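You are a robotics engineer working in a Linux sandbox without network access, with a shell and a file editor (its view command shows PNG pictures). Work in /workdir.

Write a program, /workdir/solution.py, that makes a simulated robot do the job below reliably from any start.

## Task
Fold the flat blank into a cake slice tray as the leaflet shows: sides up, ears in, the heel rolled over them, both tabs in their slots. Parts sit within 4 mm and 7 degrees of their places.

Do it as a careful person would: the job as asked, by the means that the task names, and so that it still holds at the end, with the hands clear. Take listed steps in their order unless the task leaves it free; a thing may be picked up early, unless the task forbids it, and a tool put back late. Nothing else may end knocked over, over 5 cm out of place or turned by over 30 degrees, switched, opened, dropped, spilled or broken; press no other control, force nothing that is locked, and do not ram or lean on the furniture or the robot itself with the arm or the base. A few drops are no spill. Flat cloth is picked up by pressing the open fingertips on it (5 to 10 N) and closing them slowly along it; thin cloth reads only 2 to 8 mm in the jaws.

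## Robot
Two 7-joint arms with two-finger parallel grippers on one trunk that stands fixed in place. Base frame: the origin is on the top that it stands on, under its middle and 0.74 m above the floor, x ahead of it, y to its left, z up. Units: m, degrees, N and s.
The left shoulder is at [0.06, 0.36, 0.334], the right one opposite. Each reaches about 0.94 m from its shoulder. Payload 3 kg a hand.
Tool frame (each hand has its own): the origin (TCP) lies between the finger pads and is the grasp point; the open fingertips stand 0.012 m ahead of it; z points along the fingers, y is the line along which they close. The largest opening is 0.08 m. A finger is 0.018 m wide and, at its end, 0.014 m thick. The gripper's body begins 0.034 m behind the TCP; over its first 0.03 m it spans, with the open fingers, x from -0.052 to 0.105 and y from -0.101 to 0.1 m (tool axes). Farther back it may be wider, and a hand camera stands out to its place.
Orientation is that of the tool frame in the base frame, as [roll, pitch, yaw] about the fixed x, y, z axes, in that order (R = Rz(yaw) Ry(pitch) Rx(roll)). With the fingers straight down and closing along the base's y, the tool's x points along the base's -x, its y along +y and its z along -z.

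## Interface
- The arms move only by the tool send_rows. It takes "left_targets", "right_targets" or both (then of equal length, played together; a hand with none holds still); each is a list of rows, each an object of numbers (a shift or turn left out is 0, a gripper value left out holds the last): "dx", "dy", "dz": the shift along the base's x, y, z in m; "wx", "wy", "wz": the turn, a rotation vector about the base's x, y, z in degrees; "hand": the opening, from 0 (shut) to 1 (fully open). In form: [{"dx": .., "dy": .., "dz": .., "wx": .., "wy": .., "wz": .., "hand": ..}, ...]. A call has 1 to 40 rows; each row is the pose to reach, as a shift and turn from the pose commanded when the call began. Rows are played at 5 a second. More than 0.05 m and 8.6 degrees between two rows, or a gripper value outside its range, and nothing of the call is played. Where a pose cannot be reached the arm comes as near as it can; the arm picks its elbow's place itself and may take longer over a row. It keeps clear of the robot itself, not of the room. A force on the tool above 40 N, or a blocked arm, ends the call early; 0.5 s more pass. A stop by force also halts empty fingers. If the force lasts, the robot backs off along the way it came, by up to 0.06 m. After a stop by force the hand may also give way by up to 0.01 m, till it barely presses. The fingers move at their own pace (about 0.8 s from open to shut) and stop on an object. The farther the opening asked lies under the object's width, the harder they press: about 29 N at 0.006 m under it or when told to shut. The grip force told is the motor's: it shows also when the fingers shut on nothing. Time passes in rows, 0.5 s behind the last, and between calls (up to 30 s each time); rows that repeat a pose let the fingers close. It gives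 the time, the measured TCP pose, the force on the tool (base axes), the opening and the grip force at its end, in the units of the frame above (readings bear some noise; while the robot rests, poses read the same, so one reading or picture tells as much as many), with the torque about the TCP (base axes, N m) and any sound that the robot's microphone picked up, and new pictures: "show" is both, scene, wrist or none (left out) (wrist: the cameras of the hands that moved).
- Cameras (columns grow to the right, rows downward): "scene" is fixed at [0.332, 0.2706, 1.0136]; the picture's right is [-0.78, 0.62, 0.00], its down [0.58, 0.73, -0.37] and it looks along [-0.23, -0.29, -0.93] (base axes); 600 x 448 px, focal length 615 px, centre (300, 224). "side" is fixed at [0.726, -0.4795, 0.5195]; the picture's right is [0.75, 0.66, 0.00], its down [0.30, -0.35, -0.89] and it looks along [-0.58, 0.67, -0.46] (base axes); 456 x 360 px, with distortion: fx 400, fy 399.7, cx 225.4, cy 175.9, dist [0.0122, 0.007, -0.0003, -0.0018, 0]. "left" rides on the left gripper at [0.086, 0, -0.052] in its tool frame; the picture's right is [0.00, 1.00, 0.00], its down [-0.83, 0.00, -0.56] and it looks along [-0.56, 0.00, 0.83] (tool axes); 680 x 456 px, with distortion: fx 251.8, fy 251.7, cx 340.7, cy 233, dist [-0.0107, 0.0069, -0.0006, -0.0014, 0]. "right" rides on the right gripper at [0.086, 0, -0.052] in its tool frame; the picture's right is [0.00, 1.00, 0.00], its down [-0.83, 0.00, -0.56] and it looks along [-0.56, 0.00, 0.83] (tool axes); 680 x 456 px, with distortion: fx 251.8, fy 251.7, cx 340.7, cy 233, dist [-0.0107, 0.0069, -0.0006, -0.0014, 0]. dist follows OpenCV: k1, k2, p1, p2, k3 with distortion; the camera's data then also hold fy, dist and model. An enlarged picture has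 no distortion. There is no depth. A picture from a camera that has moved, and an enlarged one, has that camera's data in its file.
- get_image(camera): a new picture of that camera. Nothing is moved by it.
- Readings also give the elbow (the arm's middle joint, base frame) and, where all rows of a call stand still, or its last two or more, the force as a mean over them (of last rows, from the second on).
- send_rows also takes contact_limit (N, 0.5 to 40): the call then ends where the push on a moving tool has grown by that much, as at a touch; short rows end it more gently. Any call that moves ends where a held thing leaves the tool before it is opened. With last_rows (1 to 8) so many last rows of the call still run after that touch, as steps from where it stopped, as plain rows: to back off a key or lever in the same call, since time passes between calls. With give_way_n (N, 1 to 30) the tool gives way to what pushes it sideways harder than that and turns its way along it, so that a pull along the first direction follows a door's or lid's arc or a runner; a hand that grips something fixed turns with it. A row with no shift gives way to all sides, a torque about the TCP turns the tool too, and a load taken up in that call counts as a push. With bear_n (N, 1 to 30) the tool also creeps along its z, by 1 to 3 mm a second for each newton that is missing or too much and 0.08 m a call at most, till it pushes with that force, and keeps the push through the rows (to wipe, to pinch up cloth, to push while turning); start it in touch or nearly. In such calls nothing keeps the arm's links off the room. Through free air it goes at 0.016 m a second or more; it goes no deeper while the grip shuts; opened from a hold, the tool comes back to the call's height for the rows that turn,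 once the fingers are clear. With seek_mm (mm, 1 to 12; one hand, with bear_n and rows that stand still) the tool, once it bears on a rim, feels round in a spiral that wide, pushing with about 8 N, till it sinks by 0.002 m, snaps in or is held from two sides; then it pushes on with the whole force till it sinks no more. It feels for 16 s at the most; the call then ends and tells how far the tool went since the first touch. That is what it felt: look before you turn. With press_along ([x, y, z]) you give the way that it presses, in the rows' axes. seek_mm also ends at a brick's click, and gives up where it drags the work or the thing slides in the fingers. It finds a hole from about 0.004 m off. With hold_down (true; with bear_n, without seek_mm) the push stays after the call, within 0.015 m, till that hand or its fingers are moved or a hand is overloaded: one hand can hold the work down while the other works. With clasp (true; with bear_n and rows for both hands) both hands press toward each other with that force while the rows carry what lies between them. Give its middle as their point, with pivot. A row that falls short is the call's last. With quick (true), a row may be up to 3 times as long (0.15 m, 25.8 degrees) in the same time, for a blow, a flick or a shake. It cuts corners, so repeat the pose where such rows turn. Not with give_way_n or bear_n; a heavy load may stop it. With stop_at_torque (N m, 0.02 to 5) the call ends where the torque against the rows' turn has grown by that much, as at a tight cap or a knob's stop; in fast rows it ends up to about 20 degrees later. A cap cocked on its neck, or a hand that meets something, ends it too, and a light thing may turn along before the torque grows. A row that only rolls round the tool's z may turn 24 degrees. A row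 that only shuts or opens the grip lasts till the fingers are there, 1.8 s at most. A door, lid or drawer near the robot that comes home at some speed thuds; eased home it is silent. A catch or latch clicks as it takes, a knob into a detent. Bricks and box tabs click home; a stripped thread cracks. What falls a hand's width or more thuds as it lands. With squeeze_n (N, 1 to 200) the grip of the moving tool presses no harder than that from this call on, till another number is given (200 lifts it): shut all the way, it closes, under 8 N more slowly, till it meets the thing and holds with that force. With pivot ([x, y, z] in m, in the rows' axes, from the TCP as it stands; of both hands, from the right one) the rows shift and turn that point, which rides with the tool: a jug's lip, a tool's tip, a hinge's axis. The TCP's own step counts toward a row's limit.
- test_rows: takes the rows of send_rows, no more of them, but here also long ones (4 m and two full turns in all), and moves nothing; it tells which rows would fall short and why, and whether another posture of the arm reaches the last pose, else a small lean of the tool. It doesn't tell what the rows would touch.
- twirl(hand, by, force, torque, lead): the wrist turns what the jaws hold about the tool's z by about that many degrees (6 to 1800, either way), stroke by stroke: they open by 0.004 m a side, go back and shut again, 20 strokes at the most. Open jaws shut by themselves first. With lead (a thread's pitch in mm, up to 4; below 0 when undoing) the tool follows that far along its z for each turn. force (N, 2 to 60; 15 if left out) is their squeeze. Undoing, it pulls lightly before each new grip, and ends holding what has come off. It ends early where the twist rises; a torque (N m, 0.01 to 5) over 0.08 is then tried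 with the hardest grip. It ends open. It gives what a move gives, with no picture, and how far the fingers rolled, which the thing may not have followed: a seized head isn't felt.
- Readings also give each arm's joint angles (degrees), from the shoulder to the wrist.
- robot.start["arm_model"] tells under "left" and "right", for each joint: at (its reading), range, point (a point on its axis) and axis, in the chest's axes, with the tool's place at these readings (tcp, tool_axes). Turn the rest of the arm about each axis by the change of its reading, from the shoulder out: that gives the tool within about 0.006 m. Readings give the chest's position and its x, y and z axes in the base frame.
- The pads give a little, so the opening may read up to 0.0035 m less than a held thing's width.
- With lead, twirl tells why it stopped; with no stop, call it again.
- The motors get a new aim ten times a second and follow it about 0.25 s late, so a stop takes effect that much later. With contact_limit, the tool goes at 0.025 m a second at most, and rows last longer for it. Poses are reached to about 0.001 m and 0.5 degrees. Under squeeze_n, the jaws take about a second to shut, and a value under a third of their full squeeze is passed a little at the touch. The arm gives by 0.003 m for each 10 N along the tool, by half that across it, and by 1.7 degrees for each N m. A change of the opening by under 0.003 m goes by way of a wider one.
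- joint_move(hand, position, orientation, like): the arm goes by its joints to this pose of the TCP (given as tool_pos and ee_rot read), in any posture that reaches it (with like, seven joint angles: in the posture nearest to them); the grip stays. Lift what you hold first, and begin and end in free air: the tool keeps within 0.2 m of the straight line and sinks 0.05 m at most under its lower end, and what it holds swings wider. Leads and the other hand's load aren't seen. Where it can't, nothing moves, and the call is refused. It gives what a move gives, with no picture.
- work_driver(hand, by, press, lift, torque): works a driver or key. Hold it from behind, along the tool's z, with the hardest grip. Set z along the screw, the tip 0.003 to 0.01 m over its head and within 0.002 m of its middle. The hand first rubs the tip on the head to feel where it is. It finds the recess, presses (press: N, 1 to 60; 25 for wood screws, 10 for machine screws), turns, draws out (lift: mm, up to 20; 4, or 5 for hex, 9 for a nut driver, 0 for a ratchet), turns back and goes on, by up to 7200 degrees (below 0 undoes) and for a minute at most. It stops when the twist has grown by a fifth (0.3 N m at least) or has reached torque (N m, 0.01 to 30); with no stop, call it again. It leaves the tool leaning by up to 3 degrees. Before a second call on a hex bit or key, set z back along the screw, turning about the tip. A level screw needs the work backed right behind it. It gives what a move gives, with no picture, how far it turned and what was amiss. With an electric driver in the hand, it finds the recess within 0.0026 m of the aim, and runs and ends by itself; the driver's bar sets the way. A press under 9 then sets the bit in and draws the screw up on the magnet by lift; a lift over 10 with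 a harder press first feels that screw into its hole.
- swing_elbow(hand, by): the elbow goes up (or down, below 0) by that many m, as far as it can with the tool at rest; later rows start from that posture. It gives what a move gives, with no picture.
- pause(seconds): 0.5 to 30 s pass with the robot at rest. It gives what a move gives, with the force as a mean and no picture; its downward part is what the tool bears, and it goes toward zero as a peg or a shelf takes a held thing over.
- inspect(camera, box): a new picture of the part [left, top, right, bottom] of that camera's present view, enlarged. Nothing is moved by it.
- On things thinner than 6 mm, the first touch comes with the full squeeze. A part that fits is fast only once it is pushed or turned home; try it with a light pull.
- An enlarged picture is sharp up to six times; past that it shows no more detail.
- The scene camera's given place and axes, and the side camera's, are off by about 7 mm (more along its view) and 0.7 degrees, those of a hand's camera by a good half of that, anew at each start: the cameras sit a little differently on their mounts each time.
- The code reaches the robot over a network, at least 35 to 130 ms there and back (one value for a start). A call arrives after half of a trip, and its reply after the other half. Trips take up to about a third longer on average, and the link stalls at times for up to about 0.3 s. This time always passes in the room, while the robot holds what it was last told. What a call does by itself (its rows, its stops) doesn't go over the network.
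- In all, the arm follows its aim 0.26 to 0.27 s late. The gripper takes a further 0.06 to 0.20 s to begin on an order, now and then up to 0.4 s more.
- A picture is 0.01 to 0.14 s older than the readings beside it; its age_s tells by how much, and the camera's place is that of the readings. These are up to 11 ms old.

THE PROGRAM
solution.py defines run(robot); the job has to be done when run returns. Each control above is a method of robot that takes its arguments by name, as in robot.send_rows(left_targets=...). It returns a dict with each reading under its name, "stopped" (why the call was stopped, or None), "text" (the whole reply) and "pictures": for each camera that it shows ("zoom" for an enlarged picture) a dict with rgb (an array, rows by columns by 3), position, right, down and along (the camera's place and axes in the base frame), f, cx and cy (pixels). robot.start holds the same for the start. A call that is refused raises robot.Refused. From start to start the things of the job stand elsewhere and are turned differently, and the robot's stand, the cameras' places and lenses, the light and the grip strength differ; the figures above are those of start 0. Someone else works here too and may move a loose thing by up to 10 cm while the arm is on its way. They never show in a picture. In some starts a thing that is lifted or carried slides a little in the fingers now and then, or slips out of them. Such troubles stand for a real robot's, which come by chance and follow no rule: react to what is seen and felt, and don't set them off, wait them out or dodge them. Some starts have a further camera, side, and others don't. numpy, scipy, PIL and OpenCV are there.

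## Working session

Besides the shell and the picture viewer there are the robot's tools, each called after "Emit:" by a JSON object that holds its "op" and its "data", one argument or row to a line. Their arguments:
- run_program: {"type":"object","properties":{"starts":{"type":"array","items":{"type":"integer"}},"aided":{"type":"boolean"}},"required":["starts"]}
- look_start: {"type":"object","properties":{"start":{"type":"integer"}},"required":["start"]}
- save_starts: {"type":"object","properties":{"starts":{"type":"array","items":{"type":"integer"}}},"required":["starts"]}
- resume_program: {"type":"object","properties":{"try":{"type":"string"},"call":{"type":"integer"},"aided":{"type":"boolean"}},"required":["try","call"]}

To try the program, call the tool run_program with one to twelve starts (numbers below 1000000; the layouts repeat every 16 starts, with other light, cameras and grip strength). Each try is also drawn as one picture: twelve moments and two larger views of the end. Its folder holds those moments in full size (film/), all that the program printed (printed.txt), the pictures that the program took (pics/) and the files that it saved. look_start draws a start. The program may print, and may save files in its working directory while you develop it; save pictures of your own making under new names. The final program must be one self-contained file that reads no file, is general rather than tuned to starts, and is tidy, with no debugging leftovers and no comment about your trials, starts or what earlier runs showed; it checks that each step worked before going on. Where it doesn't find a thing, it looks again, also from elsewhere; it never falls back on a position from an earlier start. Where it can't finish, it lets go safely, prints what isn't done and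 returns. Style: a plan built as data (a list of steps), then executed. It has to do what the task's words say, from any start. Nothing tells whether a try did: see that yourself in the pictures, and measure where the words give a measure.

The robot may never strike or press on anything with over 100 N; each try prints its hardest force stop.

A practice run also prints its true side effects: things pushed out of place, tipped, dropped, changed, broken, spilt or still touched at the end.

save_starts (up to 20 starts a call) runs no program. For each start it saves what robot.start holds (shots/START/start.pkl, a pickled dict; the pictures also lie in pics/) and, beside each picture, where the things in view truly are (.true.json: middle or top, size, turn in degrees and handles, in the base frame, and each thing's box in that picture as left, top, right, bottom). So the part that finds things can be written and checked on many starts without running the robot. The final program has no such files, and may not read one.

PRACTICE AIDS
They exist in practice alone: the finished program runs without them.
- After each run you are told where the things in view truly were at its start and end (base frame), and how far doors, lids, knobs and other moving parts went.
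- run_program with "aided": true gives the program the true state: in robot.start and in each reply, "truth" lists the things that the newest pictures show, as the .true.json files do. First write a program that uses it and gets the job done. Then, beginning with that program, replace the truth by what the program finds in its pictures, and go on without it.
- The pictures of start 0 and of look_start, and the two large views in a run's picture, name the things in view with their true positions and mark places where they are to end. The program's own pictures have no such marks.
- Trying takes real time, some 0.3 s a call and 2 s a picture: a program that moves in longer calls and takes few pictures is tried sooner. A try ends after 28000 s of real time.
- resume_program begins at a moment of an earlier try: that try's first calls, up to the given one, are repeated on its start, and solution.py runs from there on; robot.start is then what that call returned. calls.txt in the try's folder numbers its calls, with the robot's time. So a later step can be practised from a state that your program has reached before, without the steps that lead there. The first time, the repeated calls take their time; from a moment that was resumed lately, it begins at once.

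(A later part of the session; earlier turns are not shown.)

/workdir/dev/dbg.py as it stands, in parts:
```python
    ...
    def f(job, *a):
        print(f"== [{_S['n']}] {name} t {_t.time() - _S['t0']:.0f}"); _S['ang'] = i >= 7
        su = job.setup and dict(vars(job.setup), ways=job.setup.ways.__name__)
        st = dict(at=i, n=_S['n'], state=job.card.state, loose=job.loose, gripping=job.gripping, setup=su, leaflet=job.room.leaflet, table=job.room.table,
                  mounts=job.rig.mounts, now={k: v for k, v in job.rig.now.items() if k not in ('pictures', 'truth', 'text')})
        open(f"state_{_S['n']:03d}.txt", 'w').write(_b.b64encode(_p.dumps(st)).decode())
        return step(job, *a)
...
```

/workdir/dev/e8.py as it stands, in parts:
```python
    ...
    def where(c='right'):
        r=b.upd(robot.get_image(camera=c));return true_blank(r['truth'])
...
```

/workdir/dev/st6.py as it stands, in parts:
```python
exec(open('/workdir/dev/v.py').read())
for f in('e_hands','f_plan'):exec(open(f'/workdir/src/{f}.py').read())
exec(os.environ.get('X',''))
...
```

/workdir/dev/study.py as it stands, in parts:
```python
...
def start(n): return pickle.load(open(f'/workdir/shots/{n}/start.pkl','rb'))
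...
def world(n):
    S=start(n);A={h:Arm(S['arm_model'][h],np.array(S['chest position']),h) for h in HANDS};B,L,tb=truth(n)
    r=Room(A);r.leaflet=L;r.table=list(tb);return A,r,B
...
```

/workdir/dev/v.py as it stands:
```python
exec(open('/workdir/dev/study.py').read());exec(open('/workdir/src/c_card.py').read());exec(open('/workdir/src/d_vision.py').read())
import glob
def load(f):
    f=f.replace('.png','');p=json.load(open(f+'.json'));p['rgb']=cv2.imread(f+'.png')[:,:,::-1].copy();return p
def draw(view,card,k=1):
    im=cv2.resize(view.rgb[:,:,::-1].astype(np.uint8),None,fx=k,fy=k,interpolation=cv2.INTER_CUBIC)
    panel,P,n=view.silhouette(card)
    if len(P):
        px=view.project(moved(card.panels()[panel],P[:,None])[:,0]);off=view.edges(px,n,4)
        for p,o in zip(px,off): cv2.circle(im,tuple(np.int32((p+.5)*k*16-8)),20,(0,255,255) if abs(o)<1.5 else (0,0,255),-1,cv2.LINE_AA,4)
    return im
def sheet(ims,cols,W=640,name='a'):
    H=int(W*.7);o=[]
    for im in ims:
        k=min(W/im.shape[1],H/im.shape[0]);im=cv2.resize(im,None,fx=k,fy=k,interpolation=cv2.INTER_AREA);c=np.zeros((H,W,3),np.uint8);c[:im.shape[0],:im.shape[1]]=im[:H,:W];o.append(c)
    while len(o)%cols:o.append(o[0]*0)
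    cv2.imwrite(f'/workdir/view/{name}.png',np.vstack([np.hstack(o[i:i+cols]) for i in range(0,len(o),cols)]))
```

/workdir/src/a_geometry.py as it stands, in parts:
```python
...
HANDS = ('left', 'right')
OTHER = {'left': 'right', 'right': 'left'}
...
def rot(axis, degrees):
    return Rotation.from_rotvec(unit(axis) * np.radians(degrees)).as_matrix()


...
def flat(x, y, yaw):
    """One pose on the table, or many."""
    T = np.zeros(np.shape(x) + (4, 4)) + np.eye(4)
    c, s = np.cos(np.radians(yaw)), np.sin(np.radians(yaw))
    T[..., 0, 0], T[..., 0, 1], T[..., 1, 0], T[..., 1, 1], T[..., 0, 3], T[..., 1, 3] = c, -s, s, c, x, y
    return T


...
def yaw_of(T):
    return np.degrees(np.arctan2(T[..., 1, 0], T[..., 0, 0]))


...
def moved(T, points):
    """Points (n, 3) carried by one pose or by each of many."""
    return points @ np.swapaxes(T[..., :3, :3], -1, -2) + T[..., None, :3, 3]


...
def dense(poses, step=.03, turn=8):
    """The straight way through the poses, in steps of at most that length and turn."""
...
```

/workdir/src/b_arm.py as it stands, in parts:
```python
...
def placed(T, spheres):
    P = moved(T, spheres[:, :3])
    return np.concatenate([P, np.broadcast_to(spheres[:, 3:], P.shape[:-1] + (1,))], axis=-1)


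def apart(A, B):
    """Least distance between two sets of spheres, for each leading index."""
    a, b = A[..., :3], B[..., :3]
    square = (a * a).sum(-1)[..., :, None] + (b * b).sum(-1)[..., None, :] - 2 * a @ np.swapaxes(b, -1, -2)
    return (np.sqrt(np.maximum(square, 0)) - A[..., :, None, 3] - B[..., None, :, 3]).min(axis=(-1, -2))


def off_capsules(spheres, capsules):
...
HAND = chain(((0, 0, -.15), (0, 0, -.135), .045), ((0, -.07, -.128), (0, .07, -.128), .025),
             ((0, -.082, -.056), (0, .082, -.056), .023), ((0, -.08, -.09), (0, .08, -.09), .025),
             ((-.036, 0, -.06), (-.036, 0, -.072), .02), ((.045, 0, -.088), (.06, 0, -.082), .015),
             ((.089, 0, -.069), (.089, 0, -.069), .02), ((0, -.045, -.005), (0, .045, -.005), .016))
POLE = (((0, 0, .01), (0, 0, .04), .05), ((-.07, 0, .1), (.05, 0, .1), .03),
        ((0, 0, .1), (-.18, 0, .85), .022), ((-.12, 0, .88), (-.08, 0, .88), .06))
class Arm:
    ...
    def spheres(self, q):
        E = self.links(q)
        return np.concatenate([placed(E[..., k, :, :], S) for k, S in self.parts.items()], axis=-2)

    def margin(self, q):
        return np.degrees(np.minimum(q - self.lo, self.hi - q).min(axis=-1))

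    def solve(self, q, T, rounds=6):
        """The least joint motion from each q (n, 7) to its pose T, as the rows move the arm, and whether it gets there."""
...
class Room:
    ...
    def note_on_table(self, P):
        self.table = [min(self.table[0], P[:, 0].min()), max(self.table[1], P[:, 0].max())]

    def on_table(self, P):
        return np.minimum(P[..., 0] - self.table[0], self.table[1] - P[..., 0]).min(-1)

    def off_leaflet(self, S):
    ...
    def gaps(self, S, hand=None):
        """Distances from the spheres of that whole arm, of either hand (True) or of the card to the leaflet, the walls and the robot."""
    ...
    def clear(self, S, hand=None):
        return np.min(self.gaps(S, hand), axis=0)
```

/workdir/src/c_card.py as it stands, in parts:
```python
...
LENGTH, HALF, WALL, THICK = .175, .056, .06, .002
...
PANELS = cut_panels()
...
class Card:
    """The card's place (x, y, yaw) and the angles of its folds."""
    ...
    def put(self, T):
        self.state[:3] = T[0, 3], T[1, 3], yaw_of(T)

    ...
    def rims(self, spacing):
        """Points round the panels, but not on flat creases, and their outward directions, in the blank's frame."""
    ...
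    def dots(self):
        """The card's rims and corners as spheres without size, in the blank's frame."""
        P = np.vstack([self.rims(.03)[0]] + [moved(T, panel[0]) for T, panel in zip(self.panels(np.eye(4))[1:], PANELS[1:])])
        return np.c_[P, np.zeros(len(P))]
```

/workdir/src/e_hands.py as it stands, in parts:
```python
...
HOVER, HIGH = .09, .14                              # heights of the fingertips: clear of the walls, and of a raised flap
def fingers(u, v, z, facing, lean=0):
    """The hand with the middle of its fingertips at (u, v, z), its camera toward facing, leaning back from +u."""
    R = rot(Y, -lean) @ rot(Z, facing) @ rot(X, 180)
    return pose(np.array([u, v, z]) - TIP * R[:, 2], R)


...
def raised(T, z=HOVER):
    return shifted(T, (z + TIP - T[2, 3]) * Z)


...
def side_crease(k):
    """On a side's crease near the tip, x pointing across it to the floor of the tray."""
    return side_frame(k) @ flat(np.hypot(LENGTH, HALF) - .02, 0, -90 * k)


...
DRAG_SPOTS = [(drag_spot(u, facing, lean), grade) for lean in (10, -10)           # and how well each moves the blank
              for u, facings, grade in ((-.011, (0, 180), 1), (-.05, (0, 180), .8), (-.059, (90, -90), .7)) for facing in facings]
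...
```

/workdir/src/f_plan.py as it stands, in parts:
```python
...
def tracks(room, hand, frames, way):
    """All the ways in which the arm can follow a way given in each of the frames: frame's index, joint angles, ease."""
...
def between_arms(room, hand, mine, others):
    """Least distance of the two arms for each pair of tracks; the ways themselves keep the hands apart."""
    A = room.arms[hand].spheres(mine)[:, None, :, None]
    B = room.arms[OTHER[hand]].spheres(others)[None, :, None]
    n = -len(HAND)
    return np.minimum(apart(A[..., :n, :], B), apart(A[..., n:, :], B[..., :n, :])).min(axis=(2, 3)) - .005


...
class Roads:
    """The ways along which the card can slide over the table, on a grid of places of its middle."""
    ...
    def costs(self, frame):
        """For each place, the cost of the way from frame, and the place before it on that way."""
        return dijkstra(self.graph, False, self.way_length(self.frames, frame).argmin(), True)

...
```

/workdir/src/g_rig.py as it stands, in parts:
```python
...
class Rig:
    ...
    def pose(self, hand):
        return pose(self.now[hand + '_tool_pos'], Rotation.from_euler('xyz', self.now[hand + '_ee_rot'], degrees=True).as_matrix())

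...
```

```bash
cd /workdir && cat > dev/st7.py <<'EOF'
exec(open('/workdir/dev/v.py').read())
for f in('e_hands','f_plan'):exec(open(f'/workdir/src/{f}.py').read())
exec(os.environ.get('X',''))
def pusher(yaw,lean,u,z):
    r=np.abs([np.cos(np.radians(yaw)),np.sin(np.radians(yaw))])@[.009,.014]
    return pose([u-r,0,z])@pose([0,0,0],rot(X,lean))@fingers(0,0,0,yaw)
def tipway(k,yaw,lean): return [side_crease(k)@pusher(yaw*k,lean*k,u,z) for u,z in((-.065,HOVER),(-.065,0),(.025,.04),(-.04,.08))]
def hold(k,u,facing,lean):
    T=pose([u,-k*.018,THICK],rot(X,k*lean))@fingers(0,0,0,facing*k);return [raised(T),T]
TV=eval(os.environ.get('TV','[(90,0),(45,0),(135,0),(0,0),(180,0),(-90,0)]'))
HV=eval(os.environ.get('HV','[(u,f,l) for u in(-.01,-.04) for f in(90,-90) for l in(0,15)]'))
hh={(t,h):apart(placed(np.array(dense(tipway(1,*t),.02)),HAND),placed(hold(1,*h)[1],HAND)).min() for t in TV for h in HV}
if os.environ.get('HH'):
    for t in TV:print(t,[round(hh[t,h]*1000) for h in HV])
for n in map(int,sys.argv[1:]):
    A,room,B=world(n);card=Card([0,0,0]);card.put(B);t0=time.time()
    room.table=[-.04,.12];room.note_on_table(moved(B,card.rims(.01)[0]));room.note_on_table(moved(room.leaflet,np.array([[.19,.2,0],[.19,-.2,0]])))
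    R=Roads(room,card,[s for s,w in DRAG_SPOTS if w==1]);c=np.r_[0,R.costs(card.frame)[0]];F=np.r_[B[None],R.frames]
    ce=np.minimum(room.clear(placed(F,card.dots())),room.on_table(moved(F,PANELS[0][0])));ce[0]=1;ok=np.flatnonzero(ce>0);ok=ok[np.argsort(c[ok])][:int(os.environ.get('N',150))];G=F[ok]
    print(n,B[:2,3],yaw_of(B).round(),'costs to',c[ok[-1]].round(2))
    res={k:[{} for _ in G] for k in(1,-1)}
    for k in(1,-1):
        for tip in HANDS:
            T={t:tracks(room,tip,G,tipway(k,*t)) for t in TV};H={h:tracks(room,OTHER[tip],G,hold(k,*h)) for h in HV}
            for (t,h),d in hh.items():
                if d<0:continue
                for i in np.intersect1d(T[t][0],H[h][0]):
                    a,b=(np.flatnonzero(X_[0]==i)[np.argsort(-X_[2][X_[0]==i])[:3]] for X_ in(T[t],H[h]))
                    e=np.minimum(np.minimum(T[t][2][a,None],H[h][2][b]),between_arms(room,tip,T[t][1][a,::-2],H[h][1][b,-1:])).max()
                    if e>0:res[k][i][tip[0],t,h]=e
    def show(name,f):
        E=np.array([[max([e for key,e in res[k][i].items() if f(key)],default=0) for i in range(len(G))] for k in(1,-1)]);e=E.min(0);v=np.where(e>0,e-.012*c[ok],-1);i=v.argmax()
        print(f'  {name:10s} n {np.sum(e>0)} n>8 {np.sum(e>.008)}',*((f'best {e[i]*1000:.0f} cost {c[ok[i]]:.2f}',G[i][:2,3],yaw_of(G[i]).round(),*[max((x for x in res[k][i] if f(x)),key=res[k][i].get) for k in(1,-1)]) if e[i]>0 else()),flush=True)
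    show('now',lambda x:x[1]==(90,0) and x[2][0]==-.01 and x[2][2]==0)
    show('tipyaw',lambda x:x[1][1]==0 and x[2][0]==-.01 and x[2][2]==0)
    show('holdlean',lambda x:x[1]==(90,0) and x[2][0]==-.01)
    show('holdu',lambda x:x[1]==(90,0) and x[2][2]==0)
    show('nolean',lambda x:x[1][1]==0 and x[2][2]==0)
    show('all',lambda x:True);print('  t',round(time.time()-t0))
EOF
(HH=1 python3 dev/st7.py 2 14 1 > /tmp/a.txt 2>&1 &) ; python3 dev/st7.py 4 15 12 > /tmp/b.txt 2>&1; sleep 5; cat /tmp/a.txt; echo; cat /tmp/b.txt
```

```text
(90, 0) [10, 18, 10, 18, 37, 47, 37, 47]
(45, 0) [-31, -34, -31, -34, -2, -7, -2, -7]
(135, 0) [7, 14, 7, 14, 37, 41, 37, 41]
(0, 0) [-14, 11, -14, 11, -1, 21, -1, 21]
(180, 0) [-14, 11, -14, 11, -1, 21, -1, 21]
(-90, 0) [-1, 18, -1, 18, 7, 31, 7, 31]
2 [-0.001 -0.162] 3.0 costs to 2.52
  now        n 0 n>8 0
  tipyaw     n 0 n>8 0
  holdlean   n 0 n>8 0
  holdu      n 0 n>8 0
  nolean     n 0 n>8 0
  all        n 0 n>8 0
  t 9
14 [ 0.149 -0.145] -146.0 costs to 0.45
  now        n 0 n>8 0
  tipyaw     n 0 n>8 0
  holdlean   n 0 n>8 0
  holdu      n 0 n>8 0
  nolean     n 0 n>8 0
  all        n 0 n>8 0
  t 12
1 [ 0.184 -0.094] 99.0 costs to 0.1
  now        n 0 n>8 0
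  tipyaw     n 4 n>8 0 best 4 cost 0.06 [ 0.155 -0.11 ] 80.0 ('l', (90, 0), (-0.01, 90, 0)) ('l', (135, 0), (-0.01, 90, 0))
  holdlean   n 0 n>8 0
  holdu      n 0 n>8 0
  nolean     n 4 n>8 0 best 4 cost 0.06 [ 0.155 -0.11 ] 80.0 ('l', (90, 0), (-0.01, 90, 0)) ('l', (135, 0), (-0.01, 90, 0))
  all        n 25 n>8 0 best 5 cost 0.05 [ 0.225 -0.11 ] 100.0 ('l', (90, 0), (-0.04, 90, 0)) ('l', (0, 0), (-0.01, 90, 15))
  t 16

4 [ 0.11  -0.081] 29.0 costs to 1.08
  now        n 5 n>8 0 best 8 cost 1.07 [ 0.11 -0.12] 0.0 ('r', (90, 0), (-0.01, 90, 0)) ('r', (90, 0), (-0.01, 90, 0))
  tipyaw     n 7 n>8 0 best 8 cost 1.07 [ 0.11 -0.12] 0.0 ('r', (135, 0), (-0.01, 90, 0)) ('r', (135, 0), (-0.01, 90, 0))
  holdlean   n 6 n>8 0 best 8 cost 1.07 [ 0.11 -0.12] 0.0 ('r', (90, 0), (-0.01, 90, 0)) ('r', (90, 0), (-0.01, 90, 0))
  holdu      n 7 n>8 0 best 8 cost 1.07 [ 0.11 -0.12] 0.0 ('r', (90, 0), (-0.01, 90, 0)) ('r', (90, 0), (-0.01, 90, 0))
  nolean     n 20 n>8 0 best 8 cost 1.02 [ 0.15  -0.125] 10.0 ('r', (135, 0), (-0.04, 90, 0)) ('l', (-90, 0), (-0.04, 90, 0))
  all        n 40 n>8 0 best 3 cost 0.00 [ 0.11  -0.081] 29.0 ('r', (90, 0), (-0.04, 90, 15)) ('l', (90, 0), (-0.04, 90, 0))
  t 19
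15 [ 0.153 -0.026] 64.0 costs to 0.9
  now        n 23 n>8 0 best 6 cost 0.89 [ 0.155 -0.09 ] 80.0 ('l', (90, 0), (-0.01, 90, 0)) ('l', (90, 0), (-0.01, 90, 0))
  tipyaw     n 23 n>8 0 best 6 cost 0.89 [ 0.155 -0.09 ] 80.0 ('l', (90, 0), (-0.01, 90, 0)) ('l', (135, 0), (-0.01, -90, 0))
  holdlean   n 23 n>8 0 best 6 cost 0.89 [ 0.155 -0.09 ] 80.0 ('l', (90, 0), (-0.01, 90, 0)) ('l', (90, 0), (-0.01, 90, 0))
  holdu      n 23 n>8 0 best 6 cost 0.89 [ 0.155 -0.09 ] 80.0 ('l', (90, 0), (-0.01, 90, 0)) ('l', (90, 0), (-0.01, 90, 0))
  nolean     n 28 n>8 0 best 7 cost 0.87 [ 0.22 -0.09] 90.0 ('l', (-90, 0), (-0.04, 90, 0)) ('l', (90, 0), (-0.04, 90, 0))
  all        n 31 n>8 0 best 7 cost 0.87 [ 0.22 -0.09] 90.0 ('l', (-90, 0), (-0.01, 90, 15)) ('l', (180, 0), (-0.01, -90, 15))
  t 22
12 [ 0.142 -0.035] 29.0 costs to 0.23
  now        n 11 n>8 0 best 4 cost 0.22 [ 0.154 -0.095] 30.0 ('l', (90, 0), (-0.01, -90, 0)) ('l', (90, 0), (-0.01, 90, 0))
  tipyaw     n 13 n>8 0 best 4 cost 0.22 [ 0.154 -0.095] 30.0 ('l', (135, 0), (-0.01, -90, 0)) ('l', (90, 0), (-0.01, 90, 0))
  holdlean   n 16 n>8 1 best 9 cost 0.22 [ 0.154 -0.095] 30.0 ('l', (90, 0), (-0.01, 90, 15)) ('l', (90, 0), (-0.01, 90, 15))
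  holdu      n 24 n>8 5 best 10 cost 0.22 [ 0.154 -0.095] 30.0 ('l', (90, 0), (-0.01, -90, 0)) ('l', (90, 0), (-0.04, 90, 0))
  nolean     n 28 n>8 7 best 11 cost 0.21 [ 0.17  -0.085] 10.0 ('l', (90, 0), (-0.04, -90, 0)) ('r', (-90, 0), (-0.04, 90, 0))
  all        n 63 n>8 17 best 16 cost 0.20 [ 0.172 -0.09 ] 20.0 ('l', (90, 0), (-0.01, 90, 15)) ('r', (-90, 0), (-0.04, 90, 15))
  t 23
```

```bash
cd /workdir && cat > dev/st8.py <<'EOF'
src=open('/workdir/dev/st7.py').read()
exec(src[:src.index('for n in map')])
A,room,B=world(int(sys.argv[1]));card=Card([0,0,0]);card.put(B)
room.table=[-.04,.12];room.note_on_table(moved(B,card.rims(.01)[0]));room.note_on_table(moved(room.leaflet,np.array([[.19,.2,0],[.19,-.2,0]])))
for x,y,a in eval(sys.argv[2]):
    G=flat(x,y,a)[None];print(x,y,a,'card',(np.array(room.gaps(placed(G,card.dots())))[:,0]*1000).round())
    for k in(1,-1):
        for name,V,f in(('tip',TV,tipway),('hold',HV,hold)):
            s=''
            for v in V:
                w=f(k,*v);g=np.array(room.gaps(placed(G@np.array(dense(w,.05,20)),HAND),True)).min(1)
                s+=f' {v}:'+(f'[{"LWR"[g.argmin()]}{g.min()*1000:.0f}]' if g.min()<0 else '/'.join(f'{max(tracks(room,h,G,w)[2],default=0)*1000:.0f}' for h in HANDS))
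            print(' ',k,name,s.replace(', ',','))
EOF
python3 dev/st8.py 2 "[(0,-.162,3),(.03,-.16,3),(.06,-.155,3),(.08,-.15,10),(.08,-.15,20),(.1,-.14,30)]"
```

```text
0 -0.162 3 card [74. 75. -6.]
  1 tip  (90,0):1/1 (45,0):20/2 (135,0):20/3 (0,0):[R-6] (180,0):18/5 (-90,0):1/1
  1 hold  (-0.01,90,0):10/0 (-0.01,90,15):[R-0] (-0.01,-90,0):[R-27] (-0.01,-90,15):[R-41] (-0.04,90,0):1/0 (-0.04,90,15):2/0 (-0.04,-90,0):[R-8] (-0.04,-90,15):[R-21]
  -1 tip  (90,0):7/0 (45,0):5/0 (135,0):[R-38] (0,0):[R-30] (180,0):[R-30] (-90,0):[R-35]
  -1 hold  (-0.01,90,0):0/0 (-0.01,90,15):2/0 (-0.01,-90,0):0/0 (-0.01,-90,15):[R-25] (-0.04,90,0):0/0 (-0.04,90,15):0/0 (-0.04,-90,0):0/0 (-0.04,-90,15):[R-11]
0.03 -0.16 3 card [ 48. 105.  -5.]
  1 tip  (90,0):6/3 (45,0):4/3 (135,0):8/3 (0,0):4/4 (180,0):4/4 (-90,0):20/3
  1 hold  (-0.01,90,0):12/0 (-0.01,90,15):[R-8] (-0.01,-90,0):[R-39] (-0.01,-90,15):[R-56] (-0.04,90,0):9/0 (-0.04,90,15):0/0 (-0.04,-90,0):[R-26] (-0.04,-90,15):[R-41]
  -1 tip  (90,0):9/0 (45,0):12/0 (135,0):[R-10] (0,0):[R-13] (180,0):[R-13] (-90,0):[R-18]
  -1 hold  (-0.01,90,0):[R-4] (-0.01,90,15):19/0 (-0.01,-90,0):0/0 (-0.01,-90,15):[R-28] (-0.04,90,0):0/0 (-0.04,90,15):2/0 (-0.04,-90,0):0/0 (-0.04,-90,15):[R-26]
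0.06 -0.155 3 card [ 22. 135.   1.]
  1 tip  (90,0):[L-20] (45,0):[L-22] (135,0):[L-18] (0,0):[L-22] (180,0):[L-22] (-90,0):11/1
  1 hold  (-0.01,90,0):13/0 (-0.01,90,15):[R-8] (-0.01,-90,0):[R-40] (-0.01,-90,15):[R-58] (-0.04,90,0):16/0 (-0.04,90,15):[R-5] (-0.04,-90,0):[R-36] (-0.04,-90,15):[R-53]
  -1 tip  (90,0):[L-17] (45,0):[L-15] (135,0):[L-10] (0,0):[L-19] (180,0):[L-19] (-90,0):5/0
  -1 hold  (-0.01,90,0):[R-4] (-0.01,90,15):20/0 (-0.01,-90,0):1/0 (-0.01,-90,15):[R-19] (-0.04,90,0):[R-1] (-0.04,90,15):20/0 (-0.04,-90,0):[R-2] (-0.04,-90,15):[R-31]
0.08 -0.15 10 card [  2. 153.   4.]
  1 tip  (90,0):[L-31] (45,0):[L-26] (135,0):[L-22] (0,0):[L-34] (180,0):[L-34] (-90,0):7/7
  1 hold  (-0.01,90,0):19/0 (-0.01,90,15):[R-2] (-0.01,-90,0):[R-31] (-0.01,-90,15):[R-47] (-0.04,90,0):12/0 (-0.04,90,15):[R-8] (-0.04,-90,0):[R-40] (-0.04,-90,15):[R-58]
  -1 tip  (90,0):[L-40] (45,0):[L-44] (135,0):[L-41] (0,0):[L-42] (180,0):[L-42] (-90,0):[L-12]
  -1 hold  (-0.01,90,0):2/0 (-0.01,90,15):20/0 (-0.01,-90,0):[R-1] (-0.01,-90,15):[R-21] (-0.04,90,0):[R-4] (-0.04,90,15):19/0 (-0.04,-90,0):1/0 (-0.04,-90,15):[R-27]
0.08 -0.15 20 card [ -2. 154.   2.]
  1 tip  (90,0):[L-16] (45,0):[L-2] (135,0):3/3 (0,0):[L-20] (180,0):[L-20] (-90,0):20/10
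  1 hold  (-0.01,90,0):20/0 (-0.01,90,15):[R-1] (-0.01,-90,0):[R-22] (-0.01,-90,15):[R-34] (-0.04,90,0):8/0 (-0.04,90,15):[R-13] (-0.04,-90,0):[R-40] (-0.04,-90,15):[R-55]
  -1 tip  (90,0):[L-41] (45,0):[L-56] (135,0):[L-52] (0,0):[L-43] (180,0):[L-43] (-90,0):[L-25]
  -1 hold  (-0.01,90,0):6/0 (-0.01,90,15):20/0 (-0.01,-90,0):5/0 (-0.01,-90,15):[R-21] (-0.04,90,0):[R-8] (-0.04,90,15):14/0 (-0.04,-90,0):7/0 (-0.04,-90,15):[R-21]
0.1 -0.14 30 card [-18. 177.   3.]
  1 tip  (90,0):[L-13] (45,0):3/3 (135,0):[L-2] (0,0):[L-17] (180,0):[L-17] (-90,0):17/17
  1 hold  (-0.01,90,0):19/0 (-0.01,90,15):[R-5] (-0.01,-90,0):11/0 (-0.01,-90,15):[R-5] (-0.04,90,0):12/0 (-0.04,90,15):[R-16] (-0.04,-90,0):[R-15] (-0.04,-90,15):[R-24]
  -1 tip  (90,0):[L-54] (45,0):[L-78] (135,0):[L-74] (0,0):[L-55] (180,0):[L-55] (-90,0):[L-54]
  -1 hold  (-0.01,90,0):20/0 (-0.01,90,15):20/0 (-0.01,-90,0):5/0 (-0.01,-90,15):[R-20] (-0.04,90,0):7/0 (-0.04,90,15):20/0 (-0.04,-90,0):11/0 (-0.04,-90,15):[R-15]
```

```bash
cd /workdir && cat > dev/st9.py <<'EOF'
src=open('/workdir/dev/st7.py').read()
exec(src[:src.index('for n in map')])
A,room,B=world(int(sys.argv[1]))
def why(h,T):
    arm=A[h];r=np.random.default_rng(0);q,ok=arm.solve(arm.lo+(arm.hi-arm.lo)*r.uniform(.03,.97,(1500,7)),T,40);q=q[ok]
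    if not len(q): print('   unreachable');return
    S=arm.spheres(q);o=A[OTHER[h]]
    x,y,_,rr=np.moveaxis(S[:,4:],-1,0)
    G=dict(leaf=room.off_leaflet(S),wall=room.gaps(S,h)[1],pole=off_capsules(S,POLE),stand=off_capsules(S[:,arm.upper:],arm.stand),foot=off_capsules(S[:,arm.upper:],arm.foot),self=apart(S[:,:arm.upper],S[:,arm.wrist:]),other=off_capsules(S,o.stand+o.foot+o.shoulder),lim=(arm.margin(q)-3)/600)
    M=np.array(list(G.values()));e=M.min(0);seen=[]
    for i in np.argsort(-e):
        if all(np.abs(q[i]-p).max()>.8 for p in seen):
            seen.append(q[i]);print('   ',np.degrees(q[i]).round().astype(int),{k:round(v[i]*1000) for k,v in G.items() if v[i]<.02})
        if len(seen)==4:break
for x,y,a in eval(sys.argv[2]):
    G=flat(x,y,a)
    for h,name,T in eval(sys.argv[3]):
        print((x,y,a),h,name);why(h,G@T)
EOF
python3 dev/st9.py 2 "[(.03,-.16,3)]" "[('right',(k,u,f,l),hold(k,u,f,l)[1]) for k,u,f,l in((1,-.01,90,0),(-1,-.01,90,0),(-1,-.01,90,15),(-1,-.01,-90,0))]+[('right','tipR',tipway(-1,90,0)[1]),('left','tipR',tipway(-1,90,0)[1]),('left','tipL',tipway(1,90,0)[1]),('right','tipL',tipway(1,90,0)[1])]"
```

```text
(0.03, -0.16, 3) right (1, -0.01, 90, 0)
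    [  88   19    1  162 -152    1  -33] {'foot': 12, 'lim': 15}
    [134  18 -11 165 135   5  75] {'pole': 9, 'foot': 12, 'lim': 9}
    [-126  -19 -157  168 -127    9  -70] {'foot': 12, 'lim': 5}
    [-23 -19 153 169 125  11  92] {'wall': 15, 'foot': 12, 'lim': 4}
(0.03, -0.16, 3) right (-1, -0.01, 90, 0)
    [-34 -34 125 173 -66 -30  65] {'wall': 12, 'stand': -3, 'foot': -4, 'lim': -3}
    [  80   19    2  161 -126    1  115] {'foot': -4, 'lim': 2}
    [147  35 -56 172 -66 -31  66] {'wall': 7, 'stand': -2, 'foot': -4, 'lim': -2}
    [  -6   52   62  171 -111   48   71] {'stand': 2, 'foot': -4, 'lim': -1}
(0.03, -0.16, 3) right (-1, -0.01, 90, 15)
    [ -5  63  66 165 -91  65  60] {'foot': 19, 'lim': 9}
    [-154  -26 -130  167  -67   26   51] {'foot': 19, 'lim': 6}
    [-16 -21 135 168  65  24 -38] {'wall': 7, 'foot': 19, 'lim': 5}
    [157  19 -39 168  60  21 -36] {'foot': 19, 'lim': 4}
(0.03, -0.16, 3) right (-1, -0.01, -90, 0)
    [  13   33   54  169 -109   28 -100] {'pole': 1, 'stand': 19, 'foot': 16, 'lim': 3}
    [  84   19   -1  160 -130    0  -60] {'pole': 1, 'lim': 18}
    [157  21 -31 166 112  11 103] {'wall': 9, 'pole': 0, 'lim': 6}
    [-152  -25 -136  168 -110   18  -94] {'pole': 0, 'lim': 6}
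(0.03, -0.16, 3) right tipR
    [ 63  19  -5 162 136   2  82] {'leaf': 9, 'lim': 14}
    [   5   19   12  165 -129    5  -55] {'leaf': 9, 'lim': 11}
    [-87 -20 153 167 121  11 105] {'leaf': 9, 'lim': 6}
    [109  24 -40 169 117  17 114] {'leaf': 9, 'lim': 3}
(0.03, -0.16, 3) left tipR
    [ 34  54  42 107 -54  42 -51] {'leaf': 10}
    [ 76  41  -1 111   1  28 -85] {'leaf': 10}
    [-133  -46 -152  109  -37   34  -60] {'leaf': 10, 'lim': 15}
    [ -78  -45  154  109   34   33 -106] {'leaf': 9, 'lim': 11}
(0.03, -0.16, 3) left tipL
    [ -58  -37  139  138   64   26 -168] {'leaf': 6}
    [  96   28  -18  141   36   14 -150] {'leaf': 6}
    [  60   27    8  143  -18   12 -110] {'leaf': 6}
    [  1  55  59 136 -82  45 -71] {'leaf': 6}
(0.03, -0.16, 3) right tipL
    [ 34  21  14 158 -71   5 -47] {'leaf': 6}
    [  81   20   -4  159   62    1 -149] {'leaf': 6, 'lim': 20}
    [  64   18    1  165    7   -3 -107] {'leaf': 6, 'lim': 10}
    [ -54  -30  137  156   86   20 -164] {'leaf': 6}
```

```bash
cd /workdir && (N=2000 python3 dev/st7.py 2 > /tmp/a.txt 2>&1 &) ; N=400 X='HOVER=.065;raised.__defaults__=(.065,)' HV='[(u,f,l) for u in(-.01,-.04) for f in(90,-90) for l in(-15,0,15,25)]' python3 dev/st7.py 2 > /tmp/b.txt 2>&1; sleep 45; cat /tmp/a.txt; echo; cat /tmp/b.txt
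```

```text
2 [-0.001 -0.162] 3.0 costs to 4.19
  now        n 0 n>8 0
  tipyaw     n 0 n>8 0
  holdlean   n 0 n>8 0
  holdu      n 0 n>8 0
  nolean     n 0 n>8 0
  all        n 3 n>8 0 best 1 cost 0.00 [-0.001 -0.162] 3.0 ('l', (135, 0), (-0.04, 90, 0)) ('l', (90, 0), (-0.04, 90, 15))
  t 21
```

```bash
cd /workdir && sleep 20; cat /tmp/a.txt; cat > /tmp/t.py <<'EOF'
exec(open('/workdir/dev/v.py').read())
A,room,B=world(2)
for d,L in A['right'].library.items():
    print(d,len(L),[np.degrees(q[1:6]).round().astype(int).tolist() for q in L][:14])
EOF
python3 /tmp/t.py
```

```text
2 [-0.001 -0.162] 3.0 costs to 10.81
  now        n 0 n>8 0
  tipyaw     n 0 n>8 0
  holdlean   n 1 n>8 0 best 3 cost 5.29 [0.279 0.263] -130.0 ('r', (90, 0), (-0.01, 90, 15)) ('r', (90, 0), (-0.01, -90, 0))
  holdu      n 0 n>8 0
  nolean     n 1 n>8 0 best 4 cost 5.31 [0.263 0.219] -140.0 ('r', (135, 0), (-0.04, 90, 0)) ('r', (90, 0), (-0.01, -90, 0))
  all        n 11 n>8 0 best 0 cost 3.95 [0.135 0.09 ] -80.0 ('r', (0, 0), (-0.04, 90, 15)) ('r', (90, 0), (-0.01, 90, 0))
  t 67
0.17 3 [[14, -1, 165, -155, -1], [14, 1, 165, 152, -1], [13, 7, 169, -137, 2]]
0.2 7 [[16, -7, 161, -150, -4], [16, 8, 161, 147, -4], [14, -4, 165, -131, -1], [14, 3, 165, 129, -1], [13, 15, 169, -117, 4], [14, -17, 169, 117, 4], [15, 32, 171, -113, 8]]
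0.23 15 [[18, 14, 156, 146, -8], [18, -15, 157, -142, -7], [17, 17, 161, 125, -6], [17, -17, 161, -123, -6], [14, 3, 166, 107, -1], [14, 5, 167, -105, 1], [14, -15, 167, 103, 4], [15, 29, 168, -102, 7], [16, -33, 168, 101, 9], [22, -52, 169, 101, 18], [23, 54, 170, -101, 19], [31, -62, 170, -78, -27], [30, 61, 170, 78, -26], [38, -65, 171, 103, 35]]
0.26 22 [[21, -22, 152, -136, -11], [21, 23, 152, 135, -11], [21, 32, 157, 115, -12], [21, -33, 158, -114, -12], [23, 46, 162, 97, -16], [26, -52, 162, -93, -20], [21, -13, 149, -155, -11], [16, 31, 166, -91, 8], [16, -29, 166, 90, 8], [14, 13, 166, -88, 3], [14, -10, 166, 88, 2], [21, -46, 166, 93, 15], [23, 50, 166, -93, 17], [14, -5, 166, -85, -1]]
0.29 20 [[24, 22, 145, 144, -15], [24, -23, 145, -142, -15], [25, -34, 149, -125, -17], [25, 35, 149, 123, -17], [34, 61, 162, -91, 29], [29, -56, 162, 89, 24], [47, -67, 163, 96, 42], [29, -47, 153, -108, -22], [54, 69, 163, -98, 49], [18, -34, 163, 81, 10], [18, 32, 163, -80, 10], [73, 70, 164, -105, 68], [15, -17, 164, 74, 5], [15, 10, 165, -70, 3]]
0.33 22 [[48, 66, 157, -91, 42], [51, -67, 157, 92, 45], [34, -57, 157, 84, 28], [31, 54, 157, -82, 25], [68, -71, 157, 99, 63], [72, 71, 157, -100, 66], [22, -40, 158, 73, 15], [21, 37, 158, -71, 13], [17, -21, 160, 59, 7], [28, 21, 136, 150, -19], [17, 19, 161, -58, 6], [28, -20, 136, -151, -19], [30, 34, 140, 131, -22], [15, -7, 163, 41, 3]]
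0.4 16 [[59, 68, 146, -89, 53], [61, -68, 146, 90, 54], [40, 56, 146, -76, 33], [40, -57, 146, 77, 34], [27, 39, 148, -60, 19], [27, -39, 148, 61, 19], [21, 21, 151, -40, 12], [21, -21, 151, 40, 12], [77, 73, 146, -97, 70], [19, 10, 153, -23, 9], [19, -10, 153, 23, 9], [78, -73, 146, 98, 71], [19, 2, 154, -5, 8], [36, 18, 121, 156, -27]]
0.48 12 [[57, -63, 132, 79, 49], [56, 62, 132, -78, 48], [39, 46, 134, -60, 31], [37, -44, 134, 58, 30], [31, 30, 136, -43, 22], [30, -29, 137, 41, 22], [27, 16, 138, -24, 17], [27, -16, 138, 24, 17], [25, 4, 139, -6, 16], [76, -72, 132, 91, 67], [78, 73, 132, -92, 70], [94, -78, 132, 101, 83]]
0.58 11 [[41, -32, 117, 39, 33], [41, 31, 117, -39, 33], [37, -17, 118, 22, 28], [37, 17, 118, -22, 28], [35, -4, 119, 5, 26], [50, 46, 115, -57, 42], [51, -48, 114, 58, 42], [66, -63, 113, 75, 57], [67, 63, 113, -76, 58], [83, -74, 112, 90, 73], [84, 75, 112, -90, 74]]
```

```bash
cd /workdir && cat > /tmp/x.py <<'EOF'
def hold(k,u,facing,lean):
    T=pose([u,-k*.018,THICK],rot(X,k*lean))@fingers(0,0,0,facing*k);return [raised(T,float(os.environ['Z'])),T]
EOF
sed -i 's/^TV=eval/exec(os.environ.get("X2",""))\nTV=eval/' dev/st7.py
(Z=.025 X2="$(cat /tmp/x.py)" N=200 HV='[(u,f,l) for u in(-.01,-.04) for f in(90,-90) for l in(-15,0,15)]' python3 dev/st7.py 2 14 > /tmp/a.txt 2>&1 &) ; Z=.045 X2="$(cat /tmp/x.py)" python3 dev/st8.py 2 "[(0,-.162,3),(.02,-.16,3),(.04,-.155,3)]" ; sleep 40; cat /tmp/a.txt
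```

```text
0 -0.162 3 card [74. 75. -6.]
  1 tip  (90,0):1/1 (45,0):20/2 (135,0):20/3 (0,0):[R-6] (180,0):18/5 (-90,0):1/1
  1 hold  (-0.01,90,0):10/14 (-0.01,90,15):[R-0] (-0.01,-90,0):[R-27] (-0.01,-90,15):[R-41] (-0.04,90,0):0/16 (-0.04,90,15):10/0 (-0.04,-90,0):[R-8] (-0.04,-90,15):[R-21]
  -1 tip  (90,0):7/0 (45,0):5/0 (135,0):[R-38] (0,0):[R-30] (180,0):[R-30] (-90,0):[R-35]
  -1 hold  (-0.01,90,0):0/0 (-0.01,90,15):3/2 (-0.01,-90,0):0/2 (-0.01,-90,15):[R-25] (-0.04,90,0):0/0 (-0.04,90,15):0/4 (-0.04,-90,0):0/0 (-0.04,-90,15):[R-11]
0.02 -0.16 3 card [56. 95. -8.]
  1 tip  (90,0):14/3 (45,0):13/3 (135,0):17/4 (0,0):7/3 (180,0):12/3 (-90,0):14/4
  1 hold  (-0.01,90,0):15/13 (-0.01,90,15):[R-6] (-0.01,-90,0):[R-35] (-0.01,-90,15):[R-51] (-0.04,90,0):6/15 (-0.04,90,15):0/0 (-0.04,-90,0):[R-20] (-0.04,-90,15):[R-34]
  -1 tip  (90,0):18/0 (45,0):20/0 (135,0):[R-19] (0,0):[R-18] (180,0):[R-18] (-90,0):[R-24]
  -1 hold  (-0.01,90,0):[R-1] (-0.01,90,15):17/1 (-0.01,-90,0):[R-1] (-0.01,-90,15):[R-30] (-0.04,90,0):0/0 (-0.04,90,15):0/3 (-0.04,-90,0):0/5 (-0.04,-90,15):[R-21]
0.04 -0.155 3 card [ 39. 115.  -6.]
  1 tip  (90,0):[L-3] (45,0):[L-5] (135,0):[L-1] (0,0):[L-5] (180,0):[L-5] (-90,0):20/2
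  1 hold  (-0.01,90,0):15/13 (-0.01,90,15):[R-6] (-0.01,-90,0):[R-37] (-0.01,-90,15):[R-55] (-0.04,90,0):11/14 (-0.04,90,15):0/0 (-0.04,-90,0):[R-28] (-0.04,-90,15):[R-43]
  -1 tip  (90,0):0/0 (45,0):3/0 (135,0):1/0 (0,0):[R-3] (180,0):[R-3] (-90,0):[R-8]
  -1 hold  (-0.01,90,0):[R-2] (-0.01,90,15):20/2 (-0.01,-90,0):[R-0] (-0.01,-90,15):[R-28] (-0.04,90,0):0/0 (-0.04,90,15):13/3 (-0.04,-90,0):[R-4] (-0.04,-90,15):[R-33]
2 [-0.001 -0.162] 3.0 costs to 3.3
  now        n 1 n>8 0 best 1 cost 0.00 [-0.001 -0.162] 3.0 ('l', (90, 0), (-0.01, 90, 0)) ('l', (90, 0), (-0.01, 90, 0))
  tipyaw     n 1 n>8 0 best 1 cost 0.00 [-0.001 -0.162] 3.0 ('l', (135, 0), (-0.01, 90, 0)) ('l', (90, 0), (-0.01, 90, 0))
  holdlean   n 1 n>8 0 best 1 cost 0.00 [-0.001 -0.162] 3.0 ('l', (90, 0), (-0.01, 90, 0)) ('l', (90, 0), (-0.01, 90, 0))
  holdu      n 1 n>8 0 best 1 cost 0.00 [-0.001 -0.162] 3.0 ('l', (90, 0), (-0.01, 90, 0)) ('l', (90, 0), (-0.01, 90, 0))
  nolean     n 2 n>8 0 best 1 cost 0.00 [-0.001 -0.162] 3.0 ('l', (135, 0), (-0.04, 90, 0)) ('l', (90, 0), (-0.01, 90, 0))
  all        n 3 n>8 0 best 3 cost 0.00 [-0.001 -0.162] 3.0 ('l', (135, 0), (-0.04, 90, 0)) ('l', (90, 0), (-0.04, 90, 15))
  t 13
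14 [ 0.149 -0.145] -146.0 costs to 0.49
  now        n 0 n>8 0
  tipyaw     n 0 n>8 0
  holdlean   n 0 n>8 0
  holdu      n 0 n>8 0
  nolean     n 0 n>8 0
  all        n 0 n>8 0
  t 19
```

Emit:
{"op": "save_starts", "data": {
  "starts": [18,34,30,46,20]
}}

```text
shots/18: start.pkl, pics/000_scene.true.json, pics/000_right.true.json, pics/000_left.true.json, pics/000_side.true.json
shots/34: start.pkl, pics/000_scene.true.json, pics/000_right.true.json, pics/000_left.true.json, pics/000_side.true.json
shots/30: start.pkl, pics/000_scene.true.json, pics/000_right.true.json, pics/000_left.true.json, pics/000_side.true.json
shots/46: start.pkl, pics/000_scene.true.json, pics/000_right.true.json, pics/000_left.true.json, pics/000_side.true.json
shots/20: start.pkl, pics/000_scene.true.json, pics/000_right.true.json, pics/000_left.true.json, pics/000_side.true.json
```

```bash
cd /workdir && python3 - <<'EOF'
import json,pickle,numpy as np
for n in (2,18,34,14,30,46,4,20):
    th=json.load(open(f'shots/{n}/pics/000_scene.true.json'))['things'];S=pickle.load(open(f'shots/{n}/start.pkl','rb'))
    print(n,[(t['name'][:8],t['centre'],t['yaw']) for t in th if t['name'] in('cake slice blank','leaflet')],S['left_tool_pos'],S['right_tool_pos'],list(S['pictures']),S['pictures']['scene']['position'])
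EOF
grep -l test_rows runs/04*/solution.py; cat runs/047*/printed.txt | cut -c1-250 | head -30; grep -n -A25 "test_rows" runs/047*/solution.py | tail -50
```

```text
2 [('cake sli', [0.086, -0.157, 0.001], -87.0), ('leaflet', [0.376, -0.102, 0.133], -85.0)] [0.4787, -0.0795, 0.3001] [0.4405, -0.5123, 0.341] ['scene', 'right', 'left', 'side'] [ 0.2836 -0.1129  1.0333]
18 [('cake sli', [0.086, -0.157, 0.001], -87.0), ('leaflet', [0.376, -0.102, 0.133], -85.0)] [0.4846, -0.0241, 0.3218] [0.3786, -0.4697, 0.3151] ['scene', 'right', 'left', 'side'] [-0.1457 -0.1497  0.978 ]
34 [('cake sli', [0.086, -0.157, 0.001], -87.0), ('leaflet', [0.376, -0.102, 0.133], -85.0)] [0.4831, -0.043, 0.3353] [0.3303, -0.4846, 0.3312] ['scene', 'right', 'left', 'side'] [-0.3302 -0.2563  1.2826]
14 [('cake sli', [0.076, -0.194, 0.001], 124.0), ('leaflet', [0.409, 0.026, 0.133], -81.0)] [0.4836, -0.0404, 0.3053] [0.3458, -0.4495, 0.2754] ['scene', 'right', 'left', 'side'] [-0.0709 -0.1266  0.9473]
30 [('cake sli', [0.076, -0.194, 0.001], 124.0), ('leaflet', [0.409, 0.026, 0.133], -81.0)] [0.479, -0.0785, 0.2941] [0.3431, -0.4506, 0.3274] ['scene', 'right', 'left', 'side'] [-0.0522 -0.109   0.9712]
46 [('cake sli', [0.076, -0.194, 0.001], 124.0), ('leaflet', [0.409, 0.026, 0.133], -81.0), ('leaflet', [0.439, -0.86, 0.133], -90.0)] [0.5163, -0.012, 0.3379] [0.3936, -0.4746, 0.2815] ['scene', 'right', 'left', 'side'] [-0.0705 -0.124   0.9762]
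4 [('cake sli', [0.187, -0.039, 0.001], -61.0), ('leaflet', [0.478, -0.11, 0.133], -87.0), ('leaflet', [0.489, -0.86, 0.133], -90.0)] [0.4853, 0.0056, 0.2675] [0.4944, -0.4548, 0.2561] ['scene', 'right', 'left', 'side'] [-0.0327 -0.119   0.9958]
20 [('cake sli', [0.187, -0.039, 0.001], -61.0), ('leaflet', [0.478, -0.11, 0.133], -87.0), ('leaflet', [0.489, -0.86, 0.133], -90.0)] [0.5551, 0.0735, 0.249] [0.4997, -0.48, 0.3133] ['scene', 'right', 'left', 'side'] [-0.0965 -0.1432  0.9708]
runs/046_start7/solution.py
== [99] turn the left ear in t 4
[99] setup ears_ways of 1: None t 4
[99] setup ears_ways of 30133: ease 20 val 11 [0.37  0.232] 70 tip left 90 [[-38, 3, 27, 159, -4, 19, -117], [80, 31, -19, 114, 16, 38, 71]] t 20
[99] leg right u 0.165 f 0 steps 14 to [0.407 0.237] 155 q [38, 21, 24, 131, -17, 30, 35]
  [100] join l n0 p -138.2 -93.0 223.7 F -0.2 -0.4 -0.4 g 79.8 q [-31, -14, 36, 147, -17, 53, -4] dq 1
  [101] join l n0 p -74.2 -123.5 457.8 F 0.4 -0.2 -0.1 g 79.8 q [0, -40, 0, 135, 0, 85, 0] dq 0
  [102] join r n0 p 205.5 -0.1 90.2 F -0.0 0.9 -0.4 g 0.0 q [38, 17, 25, 139, -16, 27, 36] dq 1
[103] fit 0.4214 0.2172 -140.0 moved [ 1.233 -0.396] -0.0 folds [58 56 0 0 0 0 0] agree 0.54 stray 0.00 doubt 0.7 0.7 0.2 | err 1.9 -0.3 -0.0 true [59 58 0 0 0 0 0]
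  [104] send r n4 p 205.4 -0.4 19.3 F -0.7 0.2 -0.2 g 79.9
  [105] send r n6 p 164.6 0.1 19.1 F -0.3 0.4 0.0 g 79.9
  [106] send r n5 p 164.8 0.0 18.9 F 0.5 0.1 1.1 g 15.9
  [107] send r n29 p 100.9 -147.8 19.9 F 0.3 0.2 -1.3 g 15.8 TEXT ["right hand out of reach, approached as far as the arm can: row 24 (row 24: the arm would meet the robot's body; short by 0.004 m and 2.0 degrees)"]
turn the left ear in: the right hand falls short of its way
  [108] send r n5 p 100.8 -147.8 20.0 F -0.3 -0.5 -0.5 g 80.1
  [109] send r n3 p 101.0 -147.6 27.5 F 0.2 -0.1 0.3 g 80.1 TEXT ["right hand out of reach, approached as far as the arm can: row 1 (row 1: the arm would meet the robot's body; short by 0.016 m and 0.0 degrees)"]
letting go: the right hand falls short of its way
not done: turn the left ear in; turn the right ear in; raise the heel wall; roll the heel over the ears and set the tabs; let go and see that the tray holds
```

```bash
cd /workdir && grep -n -B22 -A14 "test_rows" runs/046*/solution.py | cut -c1-220 | tail -50; cat runs/046*/printed.txt | cut -c1-220 | tail -30
```

```text
1415-        open(f"state_{_S['n']:03d}.txt", 'w').write(_b.b64encode(_p.dumps(st)).decode())
1416-        return step(job, *a)
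1417-    return f
1418-PLAN = [(n, _wrap(i, n, s), a, b) for i, (n, s, a, b) in enumerate(PLAN)]
1419-def _resume(robot, code):
1420-    st = _p.loads(_b.b64decode(code))
1421-    class R:
1422-        start = dict(st['now'], pictures=dict.fromkeys(st['mounts']))
1423-        def __getattr__(self, k): return getattr(robot, k)
1424-    job = Job(R()); job.card.state[:] = st['state']; job.loose = st['loose']; job.gripping = st['gripping']; job.room.leaflet = st['leaflet']; job.room.table = st['table']; job.rig.mounts = st['mounts']
1425-    if st['setup']:
1426-        job.setup = Setup.__new__(Setup); vars(job.setup).update(st['setup'], ways=globals()[st['setup']['ways']])
1427-    _S['n'] = st['n']; return job, st['at']
1428-
1429-_CODE = 'gASV5RAAAAAAAAB9lCiMAmF0lEsEjAFulEtjjAVzdGF0ZZSMFm51bXB5Ll9jb3JlLm11bHRpYXJyYXmUjAxfcmVjb25zdHJ1Y3SUk5SMBW51bXB5lIwHbmRhcnJheZSTlEsAhZRDAWKUh5RSlChLAUsKhZRoB4wFZHR5cGWUk5SMAmY4lImIh5RSlChLA4wBPJROTk5K/////0
1430-_run = run
1431-def run(robot): _run(robot, *_resume(robot, _CODE))
1432-def run(robot):
1433-    job,_=_resume(robot,_CODE);rig=job.rig;room=job.room;rig.now.update(robot.start);rnd=np.random.default_rng(1);_S['verbose']=0
1434-    def trial(h,T,tag):
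1435-        arm=rig.arms[h];way=dense([rig.pose(h),T],.012,5)[1:41];here=rig.pose(h)
1436-        rows=[dict(zip(('dx','dy','dz','wx','wy','wz'),map(float,[*(P-here)[:3,3],*np.degrees(turn_between(here,P))]))) for P in way]
1437:        r=robot.test_rows(**{h+'_targets':rows});m=re.search(r'row (\d+)',r['text']);n=int(m[1]) if m else len(way)
1438-        if tag==0:print(r['text'][:600],list(r))
1439-        q=rig.joints(h)[None]
1440-        for P in way[:n]: q,_=arm.solve(q,P)
1441-        S=arm.spheres(q[0]);o=rig.arms[OTHER[h]];O=o.spheres(rig.joints(OTHER[h]))
1442-        g=dict(pole=off_capsules(S,POLE),own=off_capsules(S[arm.upper:],arm.stand),self=apart(S[:arm.upper],S[arm.wrist:]),ostand=off_capsules(S,o.stand),other=apart(S,O))
1443-        why=re.search(r'row \d+: ([^;]*)',r['text'])
1444-        print(h[0],n,len(way),way[n-1][:3,3].round(2),int(yaw_of(way[n-1])),{k:int(v*1000) for k,v in g.items() if v<.05},int(arm.margin(q[0])),why[1][:45] if why else 'ok' if not m else r['text'][:80])
1445-    h='right';i=0
1446-    for x,y in[(.1,.3),(.2,.36),(0,0),(.05,.1),(.05,-.1),(.08,-.3),(.18,-.3)]:
1447-        for dy in(-100,0,70):
1448-            T=pose([x,y,rnd.choice([.03,.11])],rot(Z,dy)@rig.pose(h)[:3,:3]);trial(h,T,i);i+=1
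right hand would fall short: row 15, 16, 17, 18, 19, 20, 21, 22, 23, 24 (row 15: the arm would meet the robot's body; short by 0.012 m and 4.0 degrees; no clear posture reaches the last pose from here) ['stopped', 'text'
r 15 24 [0.16 0.22 0.06] 157 {'ostand': 20, 'other': 27} 18 the arm would meet the robot's body
r 12 23 [0.18 0.2  0.11] -140 {'ostand': 28, 'other': 46} 50 the arm would meet the robot's body
r 16 23 [0.15 0.23 0.11] -91 {'ostand': 31, 'other': 3} 58 the arm would meet the other arm
r 17 24 [0.22 0.28 0.11] 149 {'ostand': 1, 'other': -7} 14 the arm would meet the other arm
r 15 25 [0.23 0.25 0.06] -140 {'ostand': 31, 'other': 46} 61 the arm would meet the robot's body
r 16 25 [0.22 0.26 0.06] -95 {'ostand': 31, 'other': 48} 58 the arm would meet the robot's body
r 17 24 [0.08 0.02 0.11] 149 {'pole': -28} 0 the arm would meet the robot's body
r 21 24 [0.03 0.01 0.11] -140 {'pole': -31} 12 the arm would meet the robot's body
r 16 25 [0.1  0.03 0.06] -95 {'pole': -16} 18 the arm would meet the robot's body
r 14 20 [0.11 0.1  0.05] 150 {'pole': -18} 7 the arm would meet the robot's body
r 19 19 [0.05 0.1  0.11] -140 {'pole': -37} 28 ok
r 19 19 [0.05 0.1  0.03] -69 {'pole': -29} 32 ok
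r 18 25 [ 0.11 -0.05  0.05] 148 {'pole': -30} 4 the arm would meet the robot's body
r 21 24 [ 0.08 -0.08  0.11] -140 {'pole': -11} 0 the arm would meet the robot's body
r 17 25 [ 0.12 -0.04  0.05] -92 {'pole': -14} 6 the arm would meet the robot's body
r 22 37 [ 0.16 -0.14  0.06] 160 {} 0 joint 1, 4 at its end (1 is at the shoulder)
r 20 36 [ 0.16 -0.13  0.11] -140 {} 0 joint 4 at its end (1 is at the shoulder)
r 20 36 [ 0.16 -0.13  0.11] -101 {} 0 joint 4 at its end (1 is at the shoulder)
r 25 34 [ 0.2  -0.2   0.05] 146 {'own': 2, 'self': 34} 0 joint 4 at its end (1 is at the shoulder)
r 25 34 [ 0.2  -0.2   0.05] -140 {} 0 joint 4 at its end (1 is at the shoulder)
r 21 33 [ 0.21 -0.16  0.11] -95 {} 0 joint 4 at its end (1 is at the shoulder)
```

```bash
cd /workdir && python3 - <<'EOF'
import cv2,numpy as np
ims=[]
for n,c in ((2,'scene'),(18,'scene'),(34,'scene'),(2,'side'),(18,'side'),(34,'side')):
    im=cv2.imread(f'shots/{n}/pics/000_{c}.png');k=min(600/im.shape[1],450/im.shape[0]);im=cv2.resize(im,None,fx=k,fy=k);o=np.zeros((450,600,3),np.uint8);o[:im.shape[0],:im.shape[1]]=im;ims.append(o)
cv2.imwrite('view/a.png',np.vstack([np.hstack(ims[:3]),np.hstack(ims[3:])]))
EOF
```

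```text
(no output)
```

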